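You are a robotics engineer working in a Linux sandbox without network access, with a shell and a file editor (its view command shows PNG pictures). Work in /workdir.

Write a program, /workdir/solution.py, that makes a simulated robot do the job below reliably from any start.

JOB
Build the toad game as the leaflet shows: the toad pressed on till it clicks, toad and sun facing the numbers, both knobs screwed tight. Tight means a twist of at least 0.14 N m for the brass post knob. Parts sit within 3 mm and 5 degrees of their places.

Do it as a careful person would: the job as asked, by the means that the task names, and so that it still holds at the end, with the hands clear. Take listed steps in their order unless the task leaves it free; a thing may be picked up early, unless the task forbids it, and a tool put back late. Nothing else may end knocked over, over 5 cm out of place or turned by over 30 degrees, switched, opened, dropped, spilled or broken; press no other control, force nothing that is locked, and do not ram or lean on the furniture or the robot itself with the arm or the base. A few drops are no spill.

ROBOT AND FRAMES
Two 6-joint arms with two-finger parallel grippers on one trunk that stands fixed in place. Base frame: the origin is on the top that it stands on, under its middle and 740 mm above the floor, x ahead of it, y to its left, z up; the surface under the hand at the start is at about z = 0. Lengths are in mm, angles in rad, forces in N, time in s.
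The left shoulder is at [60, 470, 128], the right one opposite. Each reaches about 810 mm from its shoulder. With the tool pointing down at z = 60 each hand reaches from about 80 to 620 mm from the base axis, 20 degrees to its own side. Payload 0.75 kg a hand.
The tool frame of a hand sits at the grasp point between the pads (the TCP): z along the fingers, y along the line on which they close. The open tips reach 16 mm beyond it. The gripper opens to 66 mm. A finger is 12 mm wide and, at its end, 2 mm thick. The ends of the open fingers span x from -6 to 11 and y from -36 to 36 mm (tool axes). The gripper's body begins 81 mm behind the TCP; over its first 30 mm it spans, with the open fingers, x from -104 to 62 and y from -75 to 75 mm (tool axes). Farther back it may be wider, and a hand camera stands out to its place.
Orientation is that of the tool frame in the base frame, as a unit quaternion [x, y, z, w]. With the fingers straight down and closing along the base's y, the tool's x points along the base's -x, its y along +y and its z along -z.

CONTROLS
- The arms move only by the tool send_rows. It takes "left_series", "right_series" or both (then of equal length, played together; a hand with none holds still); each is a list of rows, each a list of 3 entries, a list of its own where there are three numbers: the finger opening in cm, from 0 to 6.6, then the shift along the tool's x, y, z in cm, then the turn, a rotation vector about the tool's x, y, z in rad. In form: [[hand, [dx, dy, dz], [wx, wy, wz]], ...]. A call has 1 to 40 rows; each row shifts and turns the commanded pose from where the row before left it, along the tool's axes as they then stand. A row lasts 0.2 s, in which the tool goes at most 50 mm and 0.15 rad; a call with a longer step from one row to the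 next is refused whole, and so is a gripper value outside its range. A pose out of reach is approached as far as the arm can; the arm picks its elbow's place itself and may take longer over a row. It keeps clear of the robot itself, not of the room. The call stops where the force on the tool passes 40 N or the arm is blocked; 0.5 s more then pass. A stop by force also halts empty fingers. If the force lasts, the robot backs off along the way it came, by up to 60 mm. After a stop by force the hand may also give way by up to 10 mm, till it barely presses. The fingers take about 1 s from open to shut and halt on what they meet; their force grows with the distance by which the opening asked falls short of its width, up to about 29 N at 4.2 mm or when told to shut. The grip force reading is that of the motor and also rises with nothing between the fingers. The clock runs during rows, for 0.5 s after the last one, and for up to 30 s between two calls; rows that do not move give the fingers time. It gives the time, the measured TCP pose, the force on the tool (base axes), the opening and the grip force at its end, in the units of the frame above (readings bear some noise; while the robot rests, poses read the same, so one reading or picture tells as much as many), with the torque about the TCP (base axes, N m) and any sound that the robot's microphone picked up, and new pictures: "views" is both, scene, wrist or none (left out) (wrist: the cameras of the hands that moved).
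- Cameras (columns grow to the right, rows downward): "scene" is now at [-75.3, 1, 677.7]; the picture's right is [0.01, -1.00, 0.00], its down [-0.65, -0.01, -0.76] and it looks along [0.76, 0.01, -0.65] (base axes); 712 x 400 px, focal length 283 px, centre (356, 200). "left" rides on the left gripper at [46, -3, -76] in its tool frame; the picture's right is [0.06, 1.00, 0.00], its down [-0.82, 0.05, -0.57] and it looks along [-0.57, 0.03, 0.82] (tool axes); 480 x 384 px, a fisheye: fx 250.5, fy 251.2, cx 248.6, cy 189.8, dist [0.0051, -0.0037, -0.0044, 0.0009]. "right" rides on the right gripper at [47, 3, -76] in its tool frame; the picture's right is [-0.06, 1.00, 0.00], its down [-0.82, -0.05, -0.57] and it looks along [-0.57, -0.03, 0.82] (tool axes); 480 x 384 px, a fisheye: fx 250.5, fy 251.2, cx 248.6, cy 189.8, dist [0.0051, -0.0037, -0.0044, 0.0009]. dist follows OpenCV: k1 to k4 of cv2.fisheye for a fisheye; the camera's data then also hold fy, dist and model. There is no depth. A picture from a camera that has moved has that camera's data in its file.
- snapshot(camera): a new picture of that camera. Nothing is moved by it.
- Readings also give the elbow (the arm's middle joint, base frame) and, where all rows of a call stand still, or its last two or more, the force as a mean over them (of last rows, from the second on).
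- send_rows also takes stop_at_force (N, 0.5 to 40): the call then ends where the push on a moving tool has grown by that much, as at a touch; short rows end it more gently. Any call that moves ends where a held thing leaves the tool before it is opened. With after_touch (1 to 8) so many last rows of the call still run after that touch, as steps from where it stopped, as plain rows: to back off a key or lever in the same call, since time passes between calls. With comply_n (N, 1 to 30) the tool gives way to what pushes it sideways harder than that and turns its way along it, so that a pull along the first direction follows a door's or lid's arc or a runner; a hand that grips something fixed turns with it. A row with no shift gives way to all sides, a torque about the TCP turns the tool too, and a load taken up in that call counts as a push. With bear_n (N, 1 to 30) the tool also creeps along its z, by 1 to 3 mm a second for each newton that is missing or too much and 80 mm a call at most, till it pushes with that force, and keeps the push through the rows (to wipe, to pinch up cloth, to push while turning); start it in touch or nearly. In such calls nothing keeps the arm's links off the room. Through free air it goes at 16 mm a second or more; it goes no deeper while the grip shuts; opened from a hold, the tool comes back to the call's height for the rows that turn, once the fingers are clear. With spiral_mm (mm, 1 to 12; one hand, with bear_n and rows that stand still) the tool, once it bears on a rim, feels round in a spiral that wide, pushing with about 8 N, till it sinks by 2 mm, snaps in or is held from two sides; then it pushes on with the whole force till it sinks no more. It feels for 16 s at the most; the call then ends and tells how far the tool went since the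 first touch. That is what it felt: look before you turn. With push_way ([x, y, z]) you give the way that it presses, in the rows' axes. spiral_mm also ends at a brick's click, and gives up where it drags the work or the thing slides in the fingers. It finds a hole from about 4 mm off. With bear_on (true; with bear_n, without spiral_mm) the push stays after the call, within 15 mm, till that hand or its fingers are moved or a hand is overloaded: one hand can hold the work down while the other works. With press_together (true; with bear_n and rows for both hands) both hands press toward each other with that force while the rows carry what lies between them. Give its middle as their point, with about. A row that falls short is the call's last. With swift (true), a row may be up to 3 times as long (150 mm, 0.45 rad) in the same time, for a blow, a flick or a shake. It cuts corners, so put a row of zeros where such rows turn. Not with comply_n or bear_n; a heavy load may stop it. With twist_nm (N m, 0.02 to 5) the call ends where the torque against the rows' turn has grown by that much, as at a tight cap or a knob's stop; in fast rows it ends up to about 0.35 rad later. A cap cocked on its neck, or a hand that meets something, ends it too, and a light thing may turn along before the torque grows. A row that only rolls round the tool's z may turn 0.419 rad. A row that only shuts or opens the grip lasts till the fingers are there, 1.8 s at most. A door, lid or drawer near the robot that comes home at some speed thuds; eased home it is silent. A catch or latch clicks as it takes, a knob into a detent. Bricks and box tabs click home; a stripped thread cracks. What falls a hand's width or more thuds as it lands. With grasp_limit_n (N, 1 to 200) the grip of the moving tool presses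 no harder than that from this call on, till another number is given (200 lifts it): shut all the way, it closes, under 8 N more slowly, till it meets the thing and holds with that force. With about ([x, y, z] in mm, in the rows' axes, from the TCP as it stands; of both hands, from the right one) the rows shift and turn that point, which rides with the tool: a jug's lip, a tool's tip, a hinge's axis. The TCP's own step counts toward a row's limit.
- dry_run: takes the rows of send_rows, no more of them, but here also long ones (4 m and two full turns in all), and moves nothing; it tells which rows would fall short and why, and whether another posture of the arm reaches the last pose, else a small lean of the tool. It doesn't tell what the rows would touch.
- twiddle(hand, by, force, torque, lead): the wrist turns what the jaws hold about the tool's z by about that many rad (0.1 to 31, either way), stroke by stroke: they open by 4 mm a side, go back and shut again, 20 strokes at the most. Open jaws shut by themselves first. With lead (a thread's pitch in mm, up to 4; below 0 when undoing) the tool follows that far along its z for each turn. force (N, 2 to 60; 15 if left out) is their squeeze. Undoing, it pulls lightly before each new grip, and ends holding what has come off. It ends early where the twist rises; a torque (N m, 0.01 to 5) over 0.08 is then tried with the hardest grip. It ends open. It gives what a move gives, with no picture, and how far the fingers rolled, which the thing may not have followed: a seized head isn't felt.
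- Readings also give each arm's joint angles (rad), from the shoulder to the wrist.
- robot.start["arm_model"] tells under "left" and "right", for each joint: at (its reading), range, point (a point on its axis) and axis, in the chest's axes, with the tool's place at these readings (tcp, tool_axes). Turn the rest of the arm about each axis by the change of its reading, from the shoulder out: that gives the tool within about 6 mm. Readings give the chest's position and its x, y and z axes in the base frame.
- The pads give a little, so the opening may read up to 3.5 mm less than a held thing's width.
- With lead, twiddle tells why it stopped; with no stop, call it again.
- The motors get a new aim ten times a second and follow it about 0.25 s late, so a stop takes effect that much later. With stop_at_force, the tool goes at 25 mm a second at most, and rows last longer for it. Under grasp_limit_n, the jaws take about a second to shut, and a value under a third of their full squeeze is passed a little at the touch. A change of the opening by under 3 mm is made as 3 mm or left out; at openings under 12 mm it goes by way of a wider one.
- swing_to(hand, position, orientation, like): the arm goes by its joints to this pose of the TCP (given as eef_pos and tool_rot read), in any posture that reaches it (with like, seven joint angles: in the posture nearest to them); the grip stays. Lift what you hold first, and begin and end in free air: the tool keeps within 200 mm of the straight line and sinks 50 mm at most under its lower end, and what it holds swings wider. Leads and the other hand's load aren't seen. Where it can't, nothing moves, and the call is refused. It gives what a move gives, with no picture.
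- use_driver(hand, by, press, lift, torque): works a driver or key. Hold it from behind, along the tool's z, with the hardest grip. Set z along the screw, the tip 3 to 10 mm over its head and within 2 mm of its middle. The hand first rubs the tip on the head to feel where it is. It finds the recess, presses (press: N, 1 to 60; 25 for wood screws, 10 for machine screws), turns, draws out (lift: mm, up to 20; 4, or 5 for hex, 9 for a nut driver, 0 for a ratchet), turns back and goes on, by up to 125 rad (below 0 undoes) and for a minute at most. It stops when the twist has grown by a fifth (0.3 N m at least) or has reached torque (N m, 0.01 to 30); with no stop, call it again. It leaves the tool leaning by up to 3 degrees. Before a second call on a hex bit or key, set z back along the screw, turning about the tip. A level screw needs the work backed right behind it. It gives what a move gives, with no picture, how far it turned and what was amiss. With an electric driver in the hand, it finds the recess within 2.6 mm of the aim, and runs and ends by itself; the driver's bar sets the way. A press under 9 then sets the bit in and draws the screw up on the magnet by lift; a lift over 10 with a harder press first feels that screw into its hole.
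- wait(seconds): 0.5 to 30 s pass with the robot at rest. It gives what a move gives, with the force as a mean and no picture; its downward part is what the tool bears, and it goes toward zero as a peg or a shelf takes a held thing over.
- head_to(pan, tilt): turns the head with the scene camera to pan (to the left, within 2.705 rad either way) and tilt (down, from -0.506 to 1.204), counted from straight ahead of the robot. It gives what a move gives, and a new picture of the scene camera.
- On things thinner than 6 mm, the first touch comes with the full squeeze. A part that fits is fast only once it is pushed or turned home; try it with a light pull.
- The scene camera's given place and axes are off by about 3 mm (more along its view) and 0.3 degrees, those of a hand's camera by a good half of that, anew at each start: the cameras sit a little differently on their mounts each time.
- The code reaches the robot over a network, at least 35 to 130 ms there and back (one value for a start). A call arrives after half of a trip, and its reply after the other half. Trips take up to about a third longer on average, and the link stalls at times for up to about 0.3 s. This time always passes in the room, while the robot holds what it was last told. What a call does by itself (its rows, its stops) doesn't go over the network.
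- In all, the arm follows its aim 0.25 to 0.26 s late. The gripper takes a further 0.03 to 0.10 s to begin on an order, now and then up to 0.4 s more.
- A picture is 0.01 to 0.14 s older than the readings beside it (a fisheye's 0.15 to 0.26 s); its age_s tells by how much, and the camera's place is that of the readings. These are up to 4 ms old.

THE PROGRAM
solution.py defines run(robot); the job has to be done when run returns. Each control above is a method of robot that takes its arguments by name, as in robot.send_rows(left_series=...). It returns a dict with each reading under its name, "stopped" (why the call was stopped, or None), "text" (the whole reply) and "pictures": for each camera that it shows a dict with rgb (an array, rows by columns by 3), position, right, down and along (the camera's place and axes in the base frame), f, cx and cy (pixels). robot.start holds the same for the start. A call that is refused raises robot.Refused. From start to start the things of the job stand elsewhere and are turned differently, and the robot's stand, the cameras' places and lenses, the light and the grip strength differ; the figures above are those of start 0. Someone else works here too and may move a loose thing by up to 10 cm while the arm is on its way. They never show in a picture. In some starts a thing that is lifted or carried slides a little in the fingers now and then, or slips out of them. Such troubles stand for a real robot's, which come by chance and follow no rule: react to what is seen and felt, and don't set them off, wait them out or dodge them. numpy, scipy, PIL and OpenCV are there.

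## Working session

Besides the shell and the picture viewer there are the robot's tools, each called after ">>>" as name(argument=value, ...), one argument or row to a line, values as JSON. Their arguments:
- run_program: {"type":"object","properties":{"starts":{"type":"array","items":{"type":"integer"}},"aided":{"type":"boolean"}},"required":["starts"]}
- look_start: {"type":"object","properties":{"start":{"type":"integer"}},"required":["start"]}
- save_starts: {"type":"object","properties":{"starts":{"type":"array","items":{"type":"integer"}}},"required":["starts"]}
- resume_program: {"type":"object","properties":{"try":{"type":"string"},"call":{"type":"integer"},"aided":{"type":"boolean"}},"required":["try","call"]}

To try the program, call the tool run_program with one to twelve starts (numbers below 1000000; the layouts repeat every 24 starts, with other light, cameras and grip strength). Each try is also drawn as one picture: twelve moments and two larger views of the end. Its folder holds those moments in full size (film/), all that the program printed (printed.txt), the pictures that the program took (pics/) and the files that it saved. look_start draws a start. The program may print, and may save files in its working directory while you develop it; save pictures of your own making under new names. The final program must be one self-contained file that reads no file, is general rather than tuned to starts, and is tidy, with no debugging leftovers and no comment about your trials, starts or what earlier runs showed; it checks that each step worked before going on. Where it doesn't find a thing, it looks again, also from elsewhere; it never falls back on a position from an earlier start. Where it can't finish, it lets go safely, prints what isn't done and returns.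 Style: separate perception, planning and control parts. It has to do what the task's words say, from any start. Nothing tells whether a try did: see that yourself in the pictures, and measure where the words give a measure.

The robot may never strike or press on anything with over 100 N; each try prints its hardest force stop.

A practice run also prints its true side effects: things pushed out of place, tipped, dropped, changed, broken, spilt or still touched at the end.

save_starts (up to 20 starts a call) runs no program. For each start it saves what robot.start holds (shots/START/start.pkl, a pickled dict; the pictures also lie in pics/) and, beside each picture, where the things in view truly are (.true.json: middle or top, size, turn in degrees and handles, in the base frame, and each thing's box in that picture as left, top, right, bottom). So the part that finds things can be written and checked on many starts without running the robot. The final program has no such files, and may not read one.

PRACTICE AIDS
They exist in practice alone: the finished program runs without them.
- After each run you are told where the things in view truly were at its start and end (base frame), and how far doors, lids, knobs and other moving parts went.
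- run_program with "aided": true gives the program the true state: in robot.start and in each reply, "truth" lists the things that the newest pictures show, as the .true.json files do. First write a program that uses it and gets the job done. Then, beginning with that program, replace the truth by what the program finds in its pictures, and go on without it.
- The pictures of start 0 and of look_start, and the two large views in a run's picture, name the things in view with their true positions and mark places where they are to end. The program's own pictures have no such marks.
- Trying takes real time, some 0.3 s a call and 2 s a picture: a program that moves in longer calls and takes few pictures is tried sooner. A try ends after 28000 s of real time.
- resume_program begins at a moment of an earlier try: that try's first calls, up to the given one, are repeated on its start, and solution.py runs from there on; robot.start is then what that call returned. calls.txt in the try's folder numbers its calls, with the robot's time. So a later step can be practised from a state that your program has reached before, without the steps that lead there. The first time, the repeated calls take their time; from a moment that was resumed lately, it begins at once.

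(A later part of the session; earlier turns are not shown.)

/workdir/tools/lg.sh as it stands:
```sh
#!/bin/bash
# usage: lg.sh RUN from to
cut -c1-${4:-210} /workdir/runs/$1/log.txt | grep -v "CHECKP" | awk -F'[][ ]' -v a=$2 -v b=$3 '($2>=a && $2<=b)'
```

```bash
cd /workdir; tools/lg.sh 051_start154 735 800 200; echo ....; tools/lg.sh 051_start154 1000 1201 200
```

```text
[738 1034 1499] watch x -0.2..-0.2 y -0.2..-0.1 z -1.4..-1.1 | x -0.4..-0.3 y -0.8..-0.2 z -0.2..0.5 [0.79 0.69]
[738 1034 1500] sight bridge True [0.8  0.68] (476.7 -11.1 66.5 | 1.0 -0.4 -86.5) x 0.3..0.5 y -0.5..0.2 z 0.2..0.9
[738 1034 1500]   true cabinet [423.0, 54.0, 59.0] 92.0 0 [0.0, 117.0] believed (427.4 56.4 0.0 | 0.0 0.0 92.8) [427.  56.  58.]
[738 1034 1500]   true bridge [472.0, -14.0, 84.0] 93.0 0 [66.0, 103.0] believed (476.8 -10.7 66.0 | -0.1 -0.0 -87.1) [477. -11.  84.]
[738 1034 1500]   true bridge [466.0, 127.0, 84.0] -88.0 0 [66.0, 103.0] believed (470.0 129.3 66.0 | -0.1 0.0 -87.1) [470. 129.  84.]
[738 1034 1500] ===== build_in sun board
[739 1034 1502] table [('cabinet', 0.94), ('deck tray', 0.92), ('leaflet', 0.84), ('board tray', 0.94)]
[739 1034 1502] ROUTE sun board left fit 0.9 pad[ 0  0 94] lean15 w6 (328.8 52.1 66.0 | -0.0 0.0 92.8) None
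[743 1042 1509] sight sun board True [0.51 0.99] (426.1 359.4 5.0 | -0.0 -0.0 84.1) 
[744 1044 1510] settle miss left 2.4 [0.2 0.2 2.4] [0.7 1.1 1.8] q [ 0.15  0.11  1.79  0.27  1.24 -1.61] dq [ 1. -2. -6. -4.  8.  4.] bias [-3.  4. -2.  1.  2. -4.]
[746 1045 1512] sight sun board False [0.37 0.94] (425.2 359.9 5.0 | 0.0 -0.0 84.7) 
[746 1045 1512]   true sun board [428.0, 356.0, 58.0] 83.0 8 [5.0, 110.0] believed (425.2 359.9 5.0 | 0.0 -0.0 84.7) [425. 360.  58.]
[746 1045 1512] PRINT Trouble: the sun board is not where it was.
[747 1045 1513] table [('cabinet', 0.94), ('deck tray', 0.92), ('leaflet', 0.83), ('board tray', 0.88)]
[752 1054 1530] search sun board True (423.4 360.6 5.9 | 7.5 0.0 83.4) [0.89 0.74]
[755 1073 1560] search sun board True (424.1 361.2 4.7 | 7.7 -0.1 83.2) [0.86 0.77]
[755 1073 1560] ROUTE sun board left fit 0.9 pad[ 0  0 94] lean15 w6 (328.5 51.3 66.0 | 0.0 0.0 92.8) None
[759 1095 1574] sight sun board True [0.93 0.85] (424.0 362.5 6.6 | 7.4 0.4 83.3) 
[760 1096 1575] settle miss left 2.5 [ 0.5 -0.3  2.4] [0.6 0.3 2.5] q [ 0.13  0.23  1.62  0.27  1.42 -1.59] dq [ 3.  0. -9. -5.  9.  8.] bias [-1.  1. -2. -1.  4.  3.]
[762 1098 1577] sight sun board True [0.94 0.91] (424.1 363.1 7.3 | 7.5 0.5 83.2) 
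[767 1103 1581] fingers 0 [5.0]
[769 1105 1583] PRINT Trouble: the sun board slipped out of the left hand.
[770 1106 1584] REPLY send_rows stopped in row 1 (left hand): the held thing left the tool; the commanded pose is now the measured one | ["left joints allow a turn about the tool's z of: [1.396, -4.53
[774 1110 1588] table [('cabinet', 0.94), ('deck tray', 0.92), ('leaflet', 0.82), ('board tray', 0.9)]
[780 1122 1609] search sun board True (427.9 361.7 5.0 | 0.0 0.0 83.4) [0.58 0.91]
[783 1140 1641] search sun board True (424.9 362.6 4.8 | 7.3 -0.1 83.4) [0.91 0.93]
[783 1140 1642] ROUTE sun board left fit 0.9 pad[ 0  0 94] lean15 w6 (328.8 51.7 66.0 | -0.0 0.0 92.7) None
[787 1165 1660] sight sun board True [0.95 0.63] (424.1 361.2 6.2 | 7.5 0.2 83.4) 
[790 1168 1662] sight sun board True [0.96 0.7 ] (423.9 361.1 7.9 | 7.6 1.5 83.2) 
[795 1173 1666] fingers 0 [5.0]
[798 1175 1670] sight sun board True [0.92 0.79] (423.7 361.7 30.5 | 7.8 1.2 82.9) 
[798 1175 1670] ROUTE sun board left fit 0.8 pad[ 1  0 93] lean15 w5 (328.8 51.7 66.0 | 0.0 0.0 92.7) None
....
[1006 1467 2096] watch x 0.1..0.1 y -0.2..-0.2 z 15.4..15.4 | x 3.1..3.2 y -5.5..-5.4 z 11.2..11.2 [0.53 0.94]
[1013 1472 2105] watch x 0.2..0.2 y -0.5..-0.5 z 16.2..16.2 | x 0.8..0.8 y -0.5..0.0 z 15.7..15.7 [0.49 0.91]
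[1014 1472 2107] slow swing 2.0
[1020 1479 2112] lowered (0.14 0.39 -0.76 | 0.13 0.42 0.19) [ 2.5 -4.2  0. ]
[1024 1481 2117] watch x 0.1..0.2 y 0.4..0.5 z 5.7..5.7 | x -0.5..-0.2 y 0.9..1.9 z 6.4..6.5 [0.61 0.93]
[1032 1488 2128] lowered (-0.82 0.27 -2.72 | 0.22 -0.06 0.01) [ 2.1 -3.   1.8]
[1032 1488 2128] INSERTED knob x 0.0..0.1 y -0.2..-0.1 z 5.9..5.9
[1037 1502 2150] REPLY send_rows None | ["left joints allow a turn about the tool's z of: [5.585, -0.349]", 'heard: thud']
[1039 1503 2152] PRINT Trouble: the knob is not on its stud.
[1040 1503 2153] table [('cabinet', 0.95), ('deck tray', 0.94), ('leaflet', 0.84), ('board tray', 0.9)]
[1044 1514 2164] search knob True (342.7 196.1 15.8 | 162.1 63.5 -164.4) [0.72 0.85]
[1047 1521 2174] search knob True (344.0 196.3 17.9 | 169.2 67.3 -153.5) [0.73 0.94]
[1047 1521 2185] ROUTE knob right rest 27.9 pad[ 0  3 13] lean30 w25 (427.5 0.0 66.1 | 0.0 0.0 -90.0) None
[1047 1521 2186] ROUTE knob right fit 2.5 pad[-1 -3 12] lean0 w25 (331.9 -72.2 106.0 | -0.0 -0.0 32.6) None
[1047 1521 2186] ROUTE knob right fit 2.5 pad[-1 -3 12] lean0 w25 (331.9 -72.2 106.0 | -0.0 -0.0 32.6) None
[1051 1542 2202] sight knob True [0.81 0.86] (566.6 -401.0 0.0 | -0.0 0.0 -0.2) 
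[1054 1545 2205] sight knob True [0.84 0.83] (566.2 -400.2 0.0 | -0.0 0.0 -0.1) 
[1058 1549 2208] settle miss right 1.3 [-0.5 -0.6 -1. ] [ 2.   0.9 -4. ] q [ 0.14  0.65  1.31 -0.01  1.18 -1.17] dq [-0.  1.  2. -2. -1. -2.] bias [ 2. -3.  9.  1. -5.  1.]
[1059 1550 2209] fingers 0 [24.1]
[1062 1552 2213] sight knob True [0.87 0.87] (565.4 -399.5 24.5 | -0.4 -0.2 -0.1) 
[1062 1552 2213] ROUTE knob right fit 0.9 pad[-1 -3 11] lean1 w24 (333.3 -72.7 106.0 | 0.0 0.0 -41.9) None
[1066 1559 2222] sight knob True [0.85 0.93] (331.2 -73.4 132.8 | -1.7 -0.3 -41.9) 
[1072 1568 2239] in hand (-0.86 -0.15 -0.59 | -2.01 1.16 0.08)
[1072 1568 2239] sight knob True [0.82 0.93] (332.5 -73.7 133.0 | -2.1 -0.7 -41.8) 
[1072 1568 2239] observed 3 x 0.5..0.6 y -1.9..-1.6 z 27.0..27.0 (-1.07 0.01 -0.41 | 2.05 -0.41 0.10) [0.83 0.91]
[1080 1577 2251] watch x -0.4..-0.4 y -0.1..-0.1 z 14.6..14.6 | x -0.3..-0.2 y -0.7..-0.5 z 14.9..14.9 [0.76 0.95]
[1081 1577 2253] slow swing 1.7
[1085 1582 2259] lowered (-0.31 -0.12 -2.91 | 0.02 -0.35 0.21) [-1.5 -0.2  1.6]
[1089 1584 2265] watch x 0.3..0.3 y 0.3..0.3 z 7.9..7.9 | x 0.1..0.2 y 0.1..0.3 z 7.3..7.3 [0.76 0.97]
[1093 1588 2274] lowered (-0.39 0.16 -4.13 | 0.37 -0.33 -0.04) [4.1 7.2 3.7]
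[1093 1588 2274] INSERTED knob x 0.2..0.2 y 0.2..0.3 z 7.1..7.1
[1104 1605 2296] settle miss right 2.4 [ 0.3 -2.2  1. ] [-3.9 -7.1 -0.7] q [ 0.96  0.44  1.27  0.    1.44 -2.62] dq [-2. -7.  8. -2. -1. -3.] bias [ 2. -3.  6.  1. -2. -1.]
[1105 1606 2298] fingers 0 [24.4]
[1110 1614 2314] stroke False 6.8 False
[1110 1614 2314]   true knob [328.0, -78.0, 120.0] -52.0 0 [111.0, 130.0] believed (333.5 -74.4 112.8 | -0.0 0.0 -41.9) [333. -74. 122.]
[1110 1614 2314]   true knob [346.0, 198.0, 15.0] 144.0 73 [-6.0, 36.0] believed (344.0 196.3 17.9 | 169.2 67.3 -153.5) [351. 202.  14.]
[1116 1620 2321] fingers 0 [24.3]
[1121 1628 2337] stroke False 5.9 False
[1121 1628 2337]   true knob [328.0, -78.0, 120.0] 35.0 0 [110.0, 129.0] believed (333.4 -74.4 111.9 | -0.0 0.0 -41.9) [333. -74. 121.]
[1121 1628 2337]   true knob [346.0, 198.0, 15.0] 144.0 73 [-6.0, 36.0] believed (344.0 196.3 17.9 | 169.2 67.3 -153.5) [351. 202.  14.]
[1127 1635 2344] fingers 0 [24.8]
[1131 1641 2358] stroke False 5.3 False
[1131 1641 2358]   true knob [328.0, -78.0, 119.0] 125.0 0 [110.0, 128.0] believed (333.8 -74.2 111.3 | -0.0 0.0 -41.9) [334. -74. 121.]
[1131 1641 2358]   true knob [346.0, 198.0, 15.0] 144.0 73 [-6.0, 36.0] believed (344.0 196.3 17.9 | 169.2 67.3 -153.5) [351. 202.  14.]
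[1136 1647 2364] fingers 0 [25.5]
[1140 1654 2379] stroke False 4.2 False
[1140 1654 2379]   true knob [328.0, -78.0, 118.0] -145.0 0 [109.0, 127.0] believed (333.3 -74.2 110.2 | -0.0 0.0 -41.9) [333. -74. 119.]
[1140 1654 2379]   true knob [346.0, 198.0, 15.0] 144.0 73 [-6.0, 36.0] believed (344.0 196.3 17.9 | 169.2 67.3 -153.5) [351. 202.  14.]
[1145 1661 2385] fingers 0 [25.5]
[1149 1668 2400] stroke False 3.6 False
[1149 1668 2400]   true knob [327.0, -78.0, 117.0] -55.0 0 [108.0, 127.0] believed (332.9 -74.7 109.7 | -0.0 0.0 -42.0) [333. -75. 119.]
[1149 1668 2400]   true knob [346.0, 198.0, 15.0] 144.0 73 [-6.0, 36.0] believed (344.0 196.3 17.9 | 169.2 67.3 -153.5) [351. 202.  14.]
[1154 1674 2406] fingers 0 [25.6]
[1158 1683 2429] stroke False 2.8 False
[1158 1683 2429]   true knob [326.0, -79.0, 117.0] 36.0 0 [107.0, 126.0] believed (332.7 -74.7 108.8 | -0.0 0.0 -42.0) [333. -75. 118.]
[1158 1683 2429]   true knob [346.0, 198.0, 15.0] 144.0 73 [-6.0, 36.0] believed (344.0 196.3 17.9 | 169.2 67.3 -153.5) [351. 202.  14.]
[1163 1690 2436] fingers 0 [24.4]
[1167 1699 2462] stroke False 2.0 False
[1167 1699 2462]   true knob [326.0, -79.0, 116.0] 126.0 0 [107.0, 125.0] believed (332.0 -75.1 108.0 | 0.0 0.0 -42.1) [332. -75. 117.]
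[1167 1699 2462]   true knob [346.0, 198.0, 15.0] 144.0 73 [-6.0, 36.0] believed (344.0 196.3 17.9 | 169.2 67.3 -153.5) [351. 202.  14.]
[1172 1705 2469] fingers 0 [24.3]
[1174 1711 2485] REPLY send_rows stopped in row 20 (right hand): the torque grew by the amount asked; the commanded pose is now the measured one | ["right joints allow a turn about the tool's z of: [2
[1178 1714 2494] tighten True 0.24
[1180 1715 2498] stroke True 1.0 False
[1180 1715 2498]   true knob [326.0, -79.0, 115.0] -26.0 0 [106.0, 125.0] believed (331.9 -75.2 107.0 | 0.0 0.0 -42.1) [332. -75. 116.]
[1180 1715 2498]   true knob [346.0, 198.0, 15.0] 144.0 73 [-6.0, 36.0] believed (344.0 196.3 17.9 | 169.2 67.3 -153.5) [351. 202.  14.]
[1185 1720 2504] fingers 0 [25.9]
[1187 1722 2509] REPLY send_rows stopped in row 3 (right hand): the torque grew by the amount asked; the commanded pose is now the measured one | ["right joints allow a turn about the tool's z of: [5.
[1190 1725 2514] tighten True 0.25
[1192 1726 2516] stroke True 0.9 True
[1192 1726 2516]   true knob [326.0, -79.0, 115.0] -30.0 0 [106.0, 125.0] believed (331.8 -75.0 106.9 | -0.0 0.0 -42.2) [332. -75. 116.]
[1192 1726 2516]   true knob [346.0, 198.0, 15.0] 144.0 73 [-6.0, 36.0] believed (344.0 196.3 17.9 | 169.2 67.3 -153.5) [351. 202.  14.]
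[1195 1730 2519] ===== build_in knob
[1197 1731 2521] table [('cabinet', 0.92), ('deck tray', 0.91), ('leaflet', 0.85), ('board tray', 0.93)]
[1197 1731 2521] PRINT Trouble: there is no way to bring the knob to its place.
[1198 1731 2523] table [('cabinet', 0.92), ('deck tray', 0.91), ('leaflet', 0.85), ('board tray', 0.93)]
[1198 1731 2523] PRINT Trouble: there is no way to bring the knob to its place.
[1199 1731 2525] table [('cabinet', 0.92), ('deck tray', 0.91), ('leaflet', 0.84), ('board tray', 0.93)]
[1199 1731 2525] PRINT Trouble: there is no way to bring the knob to its place.
[1200 1731 2527] table [('cabinet', 0.92), ('deck tray', 0.91), ('leaflet', 0.83), ('board tray', 0.93)]
[1200 1731 2527] PRINT Trouble: there is no way to bring the knob to its place.
[1200 1731 2527] PRINT Stopped there were too many troubles with one step
[1200 1731 2527] ===== clear_hands ()
[1201 1742 2534] PRINT open {'knob': 1} calls 1201 t 1742 real 2534
```

View /workdir/runs/051_start154/film.png

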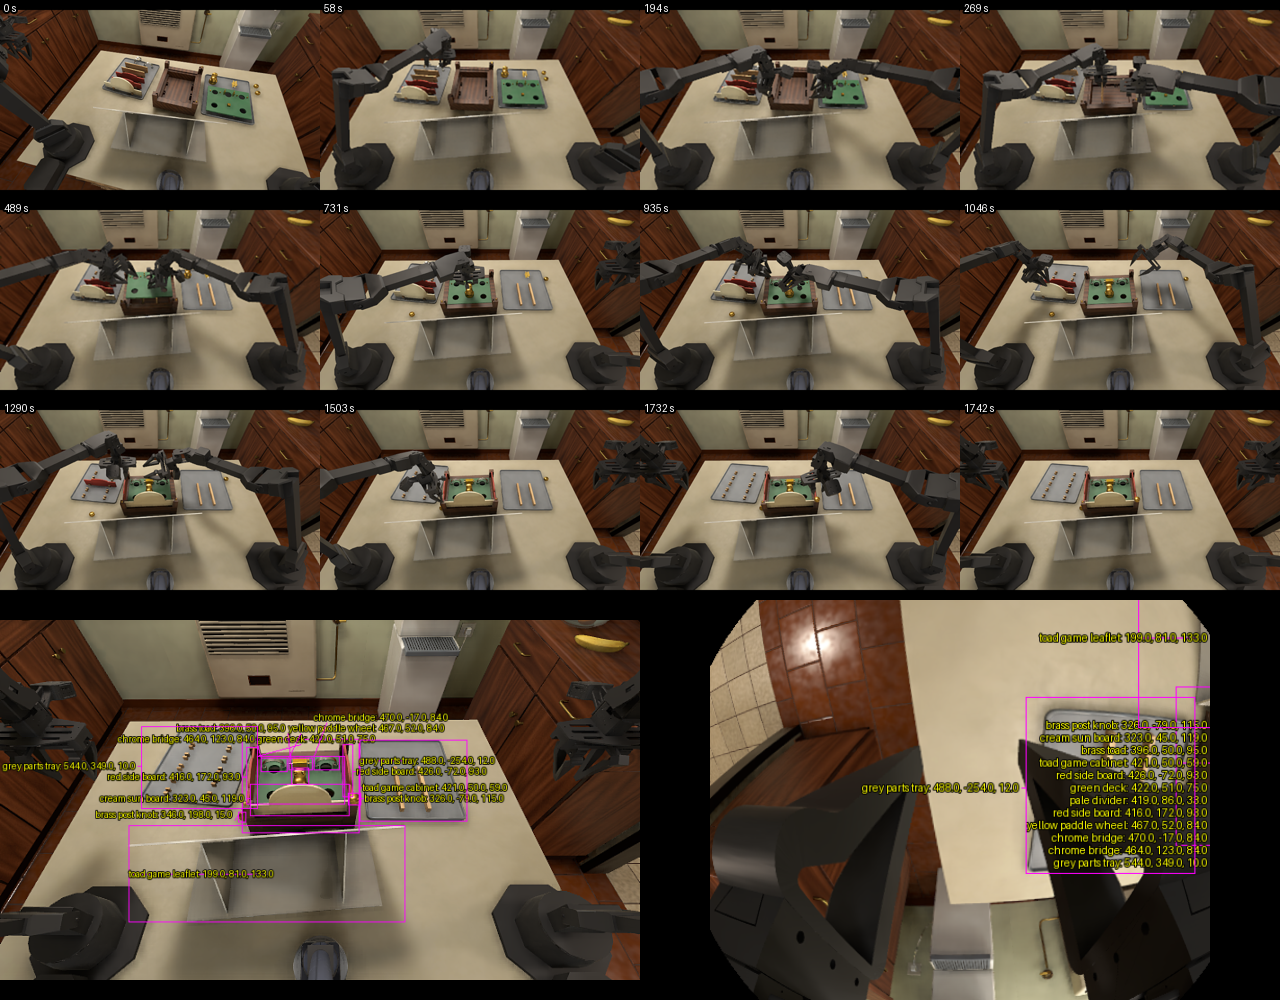

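```bash
cd /workdir; tools/lg.sh 051_start154 955 1040 220; ls runs/051_start154/v9[6-9]*.png runs/051_start154/v10[0-4]*.png | xargs -n1 basename | tr '\n' ' '; cat tools/mm.py; cat tools/mv.py
```

```text
[957 1380 1966] lowered (-0.32 -0.22 -0.06 | 0.16 -0.38 0.21) [ 0.2 -0.2  1.7]
[961 1383 1972] watch x -0.7..-0.7 y 0.1..0.7 z 32.4..33.6 | x -0.4..-0.4 y -0.0..0.3 z 32.4..34.0 [0.86 0.92]
[969 1389 1988] lowered (0.73 -0.21 -2.72 | 0.03 -0.04 0.10) [ 0.5  2.7 10.9]
[969 1389 1988] INSERTED side board x 0.0..0.0 y 0.1..0.4 z 0.2..0.4
[975 1394 1996] watch x 0.0..0.0 y 0.1..0.4 z 0.2..0.4 | x -0.5..-0.5 y 0.4..0.6 z 0.3..0.4 [0.9  0.96]
[975 1394 1997] sight side board True [0.9  0.96] (433.9 -64.4 66.3 | 0.8 0.0 3.0) x -0.5..-0.4 y 0.5..0.7 z 0.3..0.4
[975 1394 1997]   true cabinet [423.0, 54.0, 59.0] 92.0 0 [0.0, 117.0] believed (428.0 56.9 0.0 | -0.0 -0.0 93.0) [428.  57.  58.]
[975 1394 1997]   true side board [418.0, 176.0, 93.0] -177.0 0 [66.0, 120.0] believed (421.8 178.8 66.0 | -0.0 -0.0 -177.1) [422. 179.  93.]
[975 1394 1997]   true side board [428.0, -68.0, 93.0] 2.0 0 [66.0, 120.0] believed (434.4 -64.9 66.0 | 0.0 -0.0 3.0) [434. -65.  93.]
[975 1394 1997] ===== build_in knob
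[976 1394 1999] table [('cabinet', 0.93), ('deck tray', 0.93), ('leaflet', 0.84), ('board tray', 0.93)]
[976 1394 1999] ROUTE knob left fit 2.1 pad[-2  2 12] lean0 w25 (321.1 177.0 106.0 | 0.0 -0.0 -27.2) None
[976 1394 2010] ROUTE knob left rest 28.3 pad[-2  2 13] lean20 w25 (430.0 0.0 66.0 | 0.0 0.0 105.0) None
[976 1394 2020] ROUTE knob right rest 27.9 pad[ 1  3 13] lean30 w25 (420.0 -2.5 66.0 | 0.0 0.0 -90.0) None
[976 1394 2021] ROUTE knob right fit 2.5 pad[-2 -3 12] lean0 w25 (333.2 -71.9 106.0 | -0.0 -0.0 32.8) None
[976 1394 2021] ROUTE knob left fit 2.1 pad[-2  2 12] lean0 w25 (321.1 177.0 106.0 | 0.0 -0.0 -27.2) None
[980 1428 2042] sight knob True [0.81 0.92] (315.4 351.9 0.0 | 0.0 -0.0 15.5) 
[983 1431 2044] sight knob True [0.8  0.92] (315.3 351.9 0.0 | 0.0 -0.0 15.3) 
[985 1434 2046] fingers 0 [25.9]
[988 1436 2049] sight knob True [0.8  0.96] (315.0 354.6 28.4 | 1.8 1.6 15.5) 
[988 1436 2049] ROUTE knob left fit 0.9 pad[-2  2  9] lean2 w26 (327.1 174.9 106.0 | -0.0 0.0 16.6) None
[992 1441 2056] sight knob True [0.8  0.94] (327.0 173.8 136.7 | -3.0 -1.8 16.6) 
[999 1452 2077] in hand (4.15 -4.91 -9.29 | 2.53 8.06 27.98)
[999 1452 2077] sight knob True [0.64 0.86] (326.4 174.8 131.5 | 0.7 7.3 43.7) 
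[999 1452 2077] observed 3 x 3.5..4.6 y -3.5..-3.1 z 25.5..25.5 (0.77 -0.17 -2.37 | -0.22 -1.80 -0.70) [0.81 0.78]
[1006 1467 2096] watch x 0.1..0.1 y -0.2..-0.2 z 15.4..15.4 | x 3.1..3.2 y -5.5..-5.4 z 11.2..11.2 [0.53 0.94]
[1013 1472 2105] watch x 0.2..0.2 y -0.5..-0.5 z 16.2..16.2 | x 0.8..0.8 y -0.5..0.0 z 15.7..15.7 [0.49 0.91]
[1014 1472 2107] slow swing 2.0
[1020 1479 2112] lowered (0.14 0.39 -0.76 | 0.13 0.42 0.19) [ 2.5 -4.2  0. ]
[1024 1481 2117] watch x 0.1..0.2 y 0.4..0.5 z 5.7..5.7 | x -0.5..-0.2 y 0.9..1.9 z 6.4..6.5 [0.61 0.93]
[1032 1488 2128] lowered (-0.82 0.27 -2.72 | 0.22 -0.06 0.01) [ 2.1 -3.   1.8]
[1032 1488 2128] INSERTED knob x 0.0..0.1 y -0.2..-0.1 z 5.9..5.9
[1037 1502 2150] REPLY send_rows None | ["left joints allow a turn about the tool's z of: [5.585, -0.349]", 'heard: thud']
[1039 1503 2152] PRINT Trouble: the knob is not on its stud.
[1040 1503 2153] table [('cabinet', 0.95), ('deck tray', 0.94), ('leaflet', 0.84), ('board tray', 0.9)]
v1004.png v1006.png v101.png v1011.png v1013.png v1022.png v1024.png v1039.png v1040.png v1044.png v1047.png v961.png v974.png v975.png v976.png v980.png v983.png v988.png v992.png v996.png v999.png import sys,cv2,numpy as np
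d=sys.argv[1]; cols=int(sys.argv[2]); sc=float(sys.argv[3]); ims=[cv2.resize(cv2.imread('/workdir/runs/%s/v%s.png'%(d,n)),None,fx=sc,fy=sc,interpolation=cv2.INTER_AREA) for n in sys.argv[4:]]
h=max(i.shape[0] for i in ims); w=max(i.shape[1] for i in ims); M=np.zeros((-(-len(ims)//cols)*h,cols*w,3),np.uint8)
for k,i in enumerate(ims): M[k//cols*h:k//cols*h+i.shape[0],k%cols*w:k%cols*w+i.shape[1]]=i
cv2.imwrite('/workdir/view/a.png',M)
import glob
for _f in sorted(glob.glob('/workdir/src/*.py'))+['/workdir/tools/hook.py']: exec(compile(open(_f).read(),_f,'exec'))
def tool_of(st,h): return pose(Rotation.from_quat(st[h+'_tool_rot']).as_matrix(),st[h+'_eef_pos'])
def onplane(pic,T,px,axis,val):
    r=pic.rays(px)@T[:3,:3].T; t=(val-T[axis,3])/r[...,axis]; return T[:3,3]+t[...,None]*r
def gridded(pic,s=2,roi=None,gamma=0.5,step=20):
    x0,y0,w,h=roi or (0,0,pic.width,pic.height)
    im=(255*(pic.rgb[y0:y0+h,x0:x0+w,::-1]/255.)**gamma).astype(np.uint8); im=cv2.resize(im,None,fx=s,fy=s,interpolation=cv2.INTER_CUBIC)
    for x in range(-(-x0//step)*step,x0+w,step):
        cv2.putText(im,str(x),(int((x-x0+.5)*s)-10,10),0,0.33,(0,255,255),1)
        for y in range(-(-y0//step)*step,y0+h,step): cv2.circle(im,(int((x-x0+.5)*s),int((y-y0+.5)*s)),1,(0,0,255),-1)
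    for y in range(-(-y0//step)*step,y0+h,step): cv2.putText(im,str(y),(0,int((y-y0+.5)*s)+4),0,0.33,(0,255,255),1)
    return im
def rectify(v,T,a,b,axes='xz',at=0.0,s=4,gamma=.7,step=10):
    A,B=np.meshgrid(np.arange(a[0],a[1],1/s),np.arange(b[1],b[0],-1/s)); Q=np.full(A.shape+(3,),float(at)); Q[...,'xyz'.index(axes[0])]=A; Q[...,'xyz'.index(axes[1])]=B
    im=cv2.remap(v.picture.rgb[:,:,::-1].copy(),v.pixels(apply(T,Q)).astype(np.float32),None,cv2.INTER_CUBIC); im=(255*(im/255.)**gamma).astype(np.uint8)
    for x in range(int(np.ceil(a[0]/step))*step,a[1],step):
        for y in range(int(np.ceil(b[0]/step))*step,b[1],step): cv2.circle(im,(int((x-a[0])*s),int((b[1]-y)*s)),2 if x%(5*step)==0 and y%(5*step)==0 else 1,(255,0,0) if x==0 or y==0 else (0,255,0),-1)
    return im
def zoom(v,thing,size=110,s=3,gamma=.75,lines=True,items=None):
    u=v.pixels(thing.middle if hasattr(thing,'middle') else thing)
    return draw(v,s,gamma,(u[0]-size/2,u[1]-size/2,size,size),(items or [thing]) if lines else [])
def truth_poses(things):
    out=[]
    for t in things:
        k=KN.get(t['name']) or ('board tray' if t['centre'][1]>0 else 'deck tray'); sh=SHAPES[k]; c=t['centre']
        T=flat(c[0],c[1],t['yaw']*DEG,t['foot_top_z'][0])@shift(-sh.centre[0],-sh.centre[1])
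        out.append((k,T,t['tilt']))
    return out
def layout(s):
    th={}
    for n in (s%24,s%24+24):
      for f in glob.glob(f'/workdir/shots/{n}/pics/000_*.true.json'):
        for t in json.load(open(f))['things']:
            if not any(k[0]==t['name'] and norm(np.subtract(k[1],t['centre']))<4 for k in th): th[(t['name'],tuple(t['centre']))]=t
    out=truth_poses(th.values()); ks=[o[0] for o in out]; get=lambda k:[o[1] for o in out if o[0]==k][0]
    if 'board tray' not in ks: out.append(('board tray',get('sun board')@shift(0,-122,-5),0))
    if 'deck tray' not in ks: out.append(('deck tray',get('deck')@shift(0,-50,-23),0))
    if 'leaflet' not in ks: out.append(('leaflet',flat(200,0,90*DEG),0))
    return out
class Fake:
    Refused=Exception
    def __init__(s,n): s.start=pickle.load(open(f'/workdir/shots/{n}/start.pkl','rb'))
    def snapshot(s,camera): return s.start
def bundle(pairs,free,build,Pm,names,spreads,sd=2.0):
    from scipy.spatial import cKDTree
    col={l:6*k for k,l in enumerate(free)}; n=6*len(free); N=n+len(names); P0=dict(Pm)
    stiff=np.concatenate([np.r_[np.broadcast_to(mm,3),np.broadcast_to(dg,3)*DEG] for mm,dg in free.values()])**-2.0
    for sp in spreads:
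        sh=build(Pm); Dp=[]
        for k in names:
            Q=dict(Pm); Q[k]+=0.01; s2=build(Q); d,j=cKDTree(s2.point).query(sh.point); dd=(s2.point[j]-sh.point)/0.01; dd[d>0.05]=0; Dp.append(dd)
        Dp=np.array(Dp); H=np.diag(np.r_[stiff,np.full(len(names),sd**-2)]); g=np.r_[stiff*np.concatenate([step_between(l.T,l.home) for l in free]),[(P0[k]-Pm[k])/sd**2 for k in names]]; ee=[]
        for v,it,tag in pairs:
            if tag: it.shape=sh
        for v,it,tag in pairs:
            m=EdgeMatch(v,it)
            if not len(m.points): continue
            m.seek(math.ceil(2.5*sp)); miss,share,local=m.residuals(sp); cam=v.T
            pull=np.einsum('ni,nij->nj',m.normal,v.picture.slopes(local))@cam[:3,:3].T
            Jm=np.zeros((len(miss),N)); link_slopes(it.chain,1,apply(cam,local),pull,col,Jm); link_slopes(v.chain,-1,apply(cam,local),pull,col,Jm)
            if tag: Jm[:,n:]=np.einsum('knj,nj->nk',Dp[:,m.index],pull@it.T[:3,:3]); ee.append(support([m]))
            W=Jm.T*(share*m.extent/(10*sp**2)); H+=W@Jm; g+=W@miss
        C=np.linalg.inv(H); st=C@g
        for l,k in col.items(): l.T=l.T@step_pose(st[k:k+6])
        for k,d in zip(names,st[n:]): Pm[k]+=float(d)
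    sh=build(Pm)
    for v,it,tag in pairs:
        if tag: it.shape=sh
    print('support %.2f'%np.mean(ee),' '.join('%s=%.2f(%.2f)'%(k,Pm[k],s) for k,s in zip(names,np.sqrt(np.diag(C)[n:]))))
```

```bash
cd /workdir; python3 tools/mm.py 051_start154 3 0.55 988 992 996 999 1004 1006 1011 1013 1022
```

```text
(no output)
```

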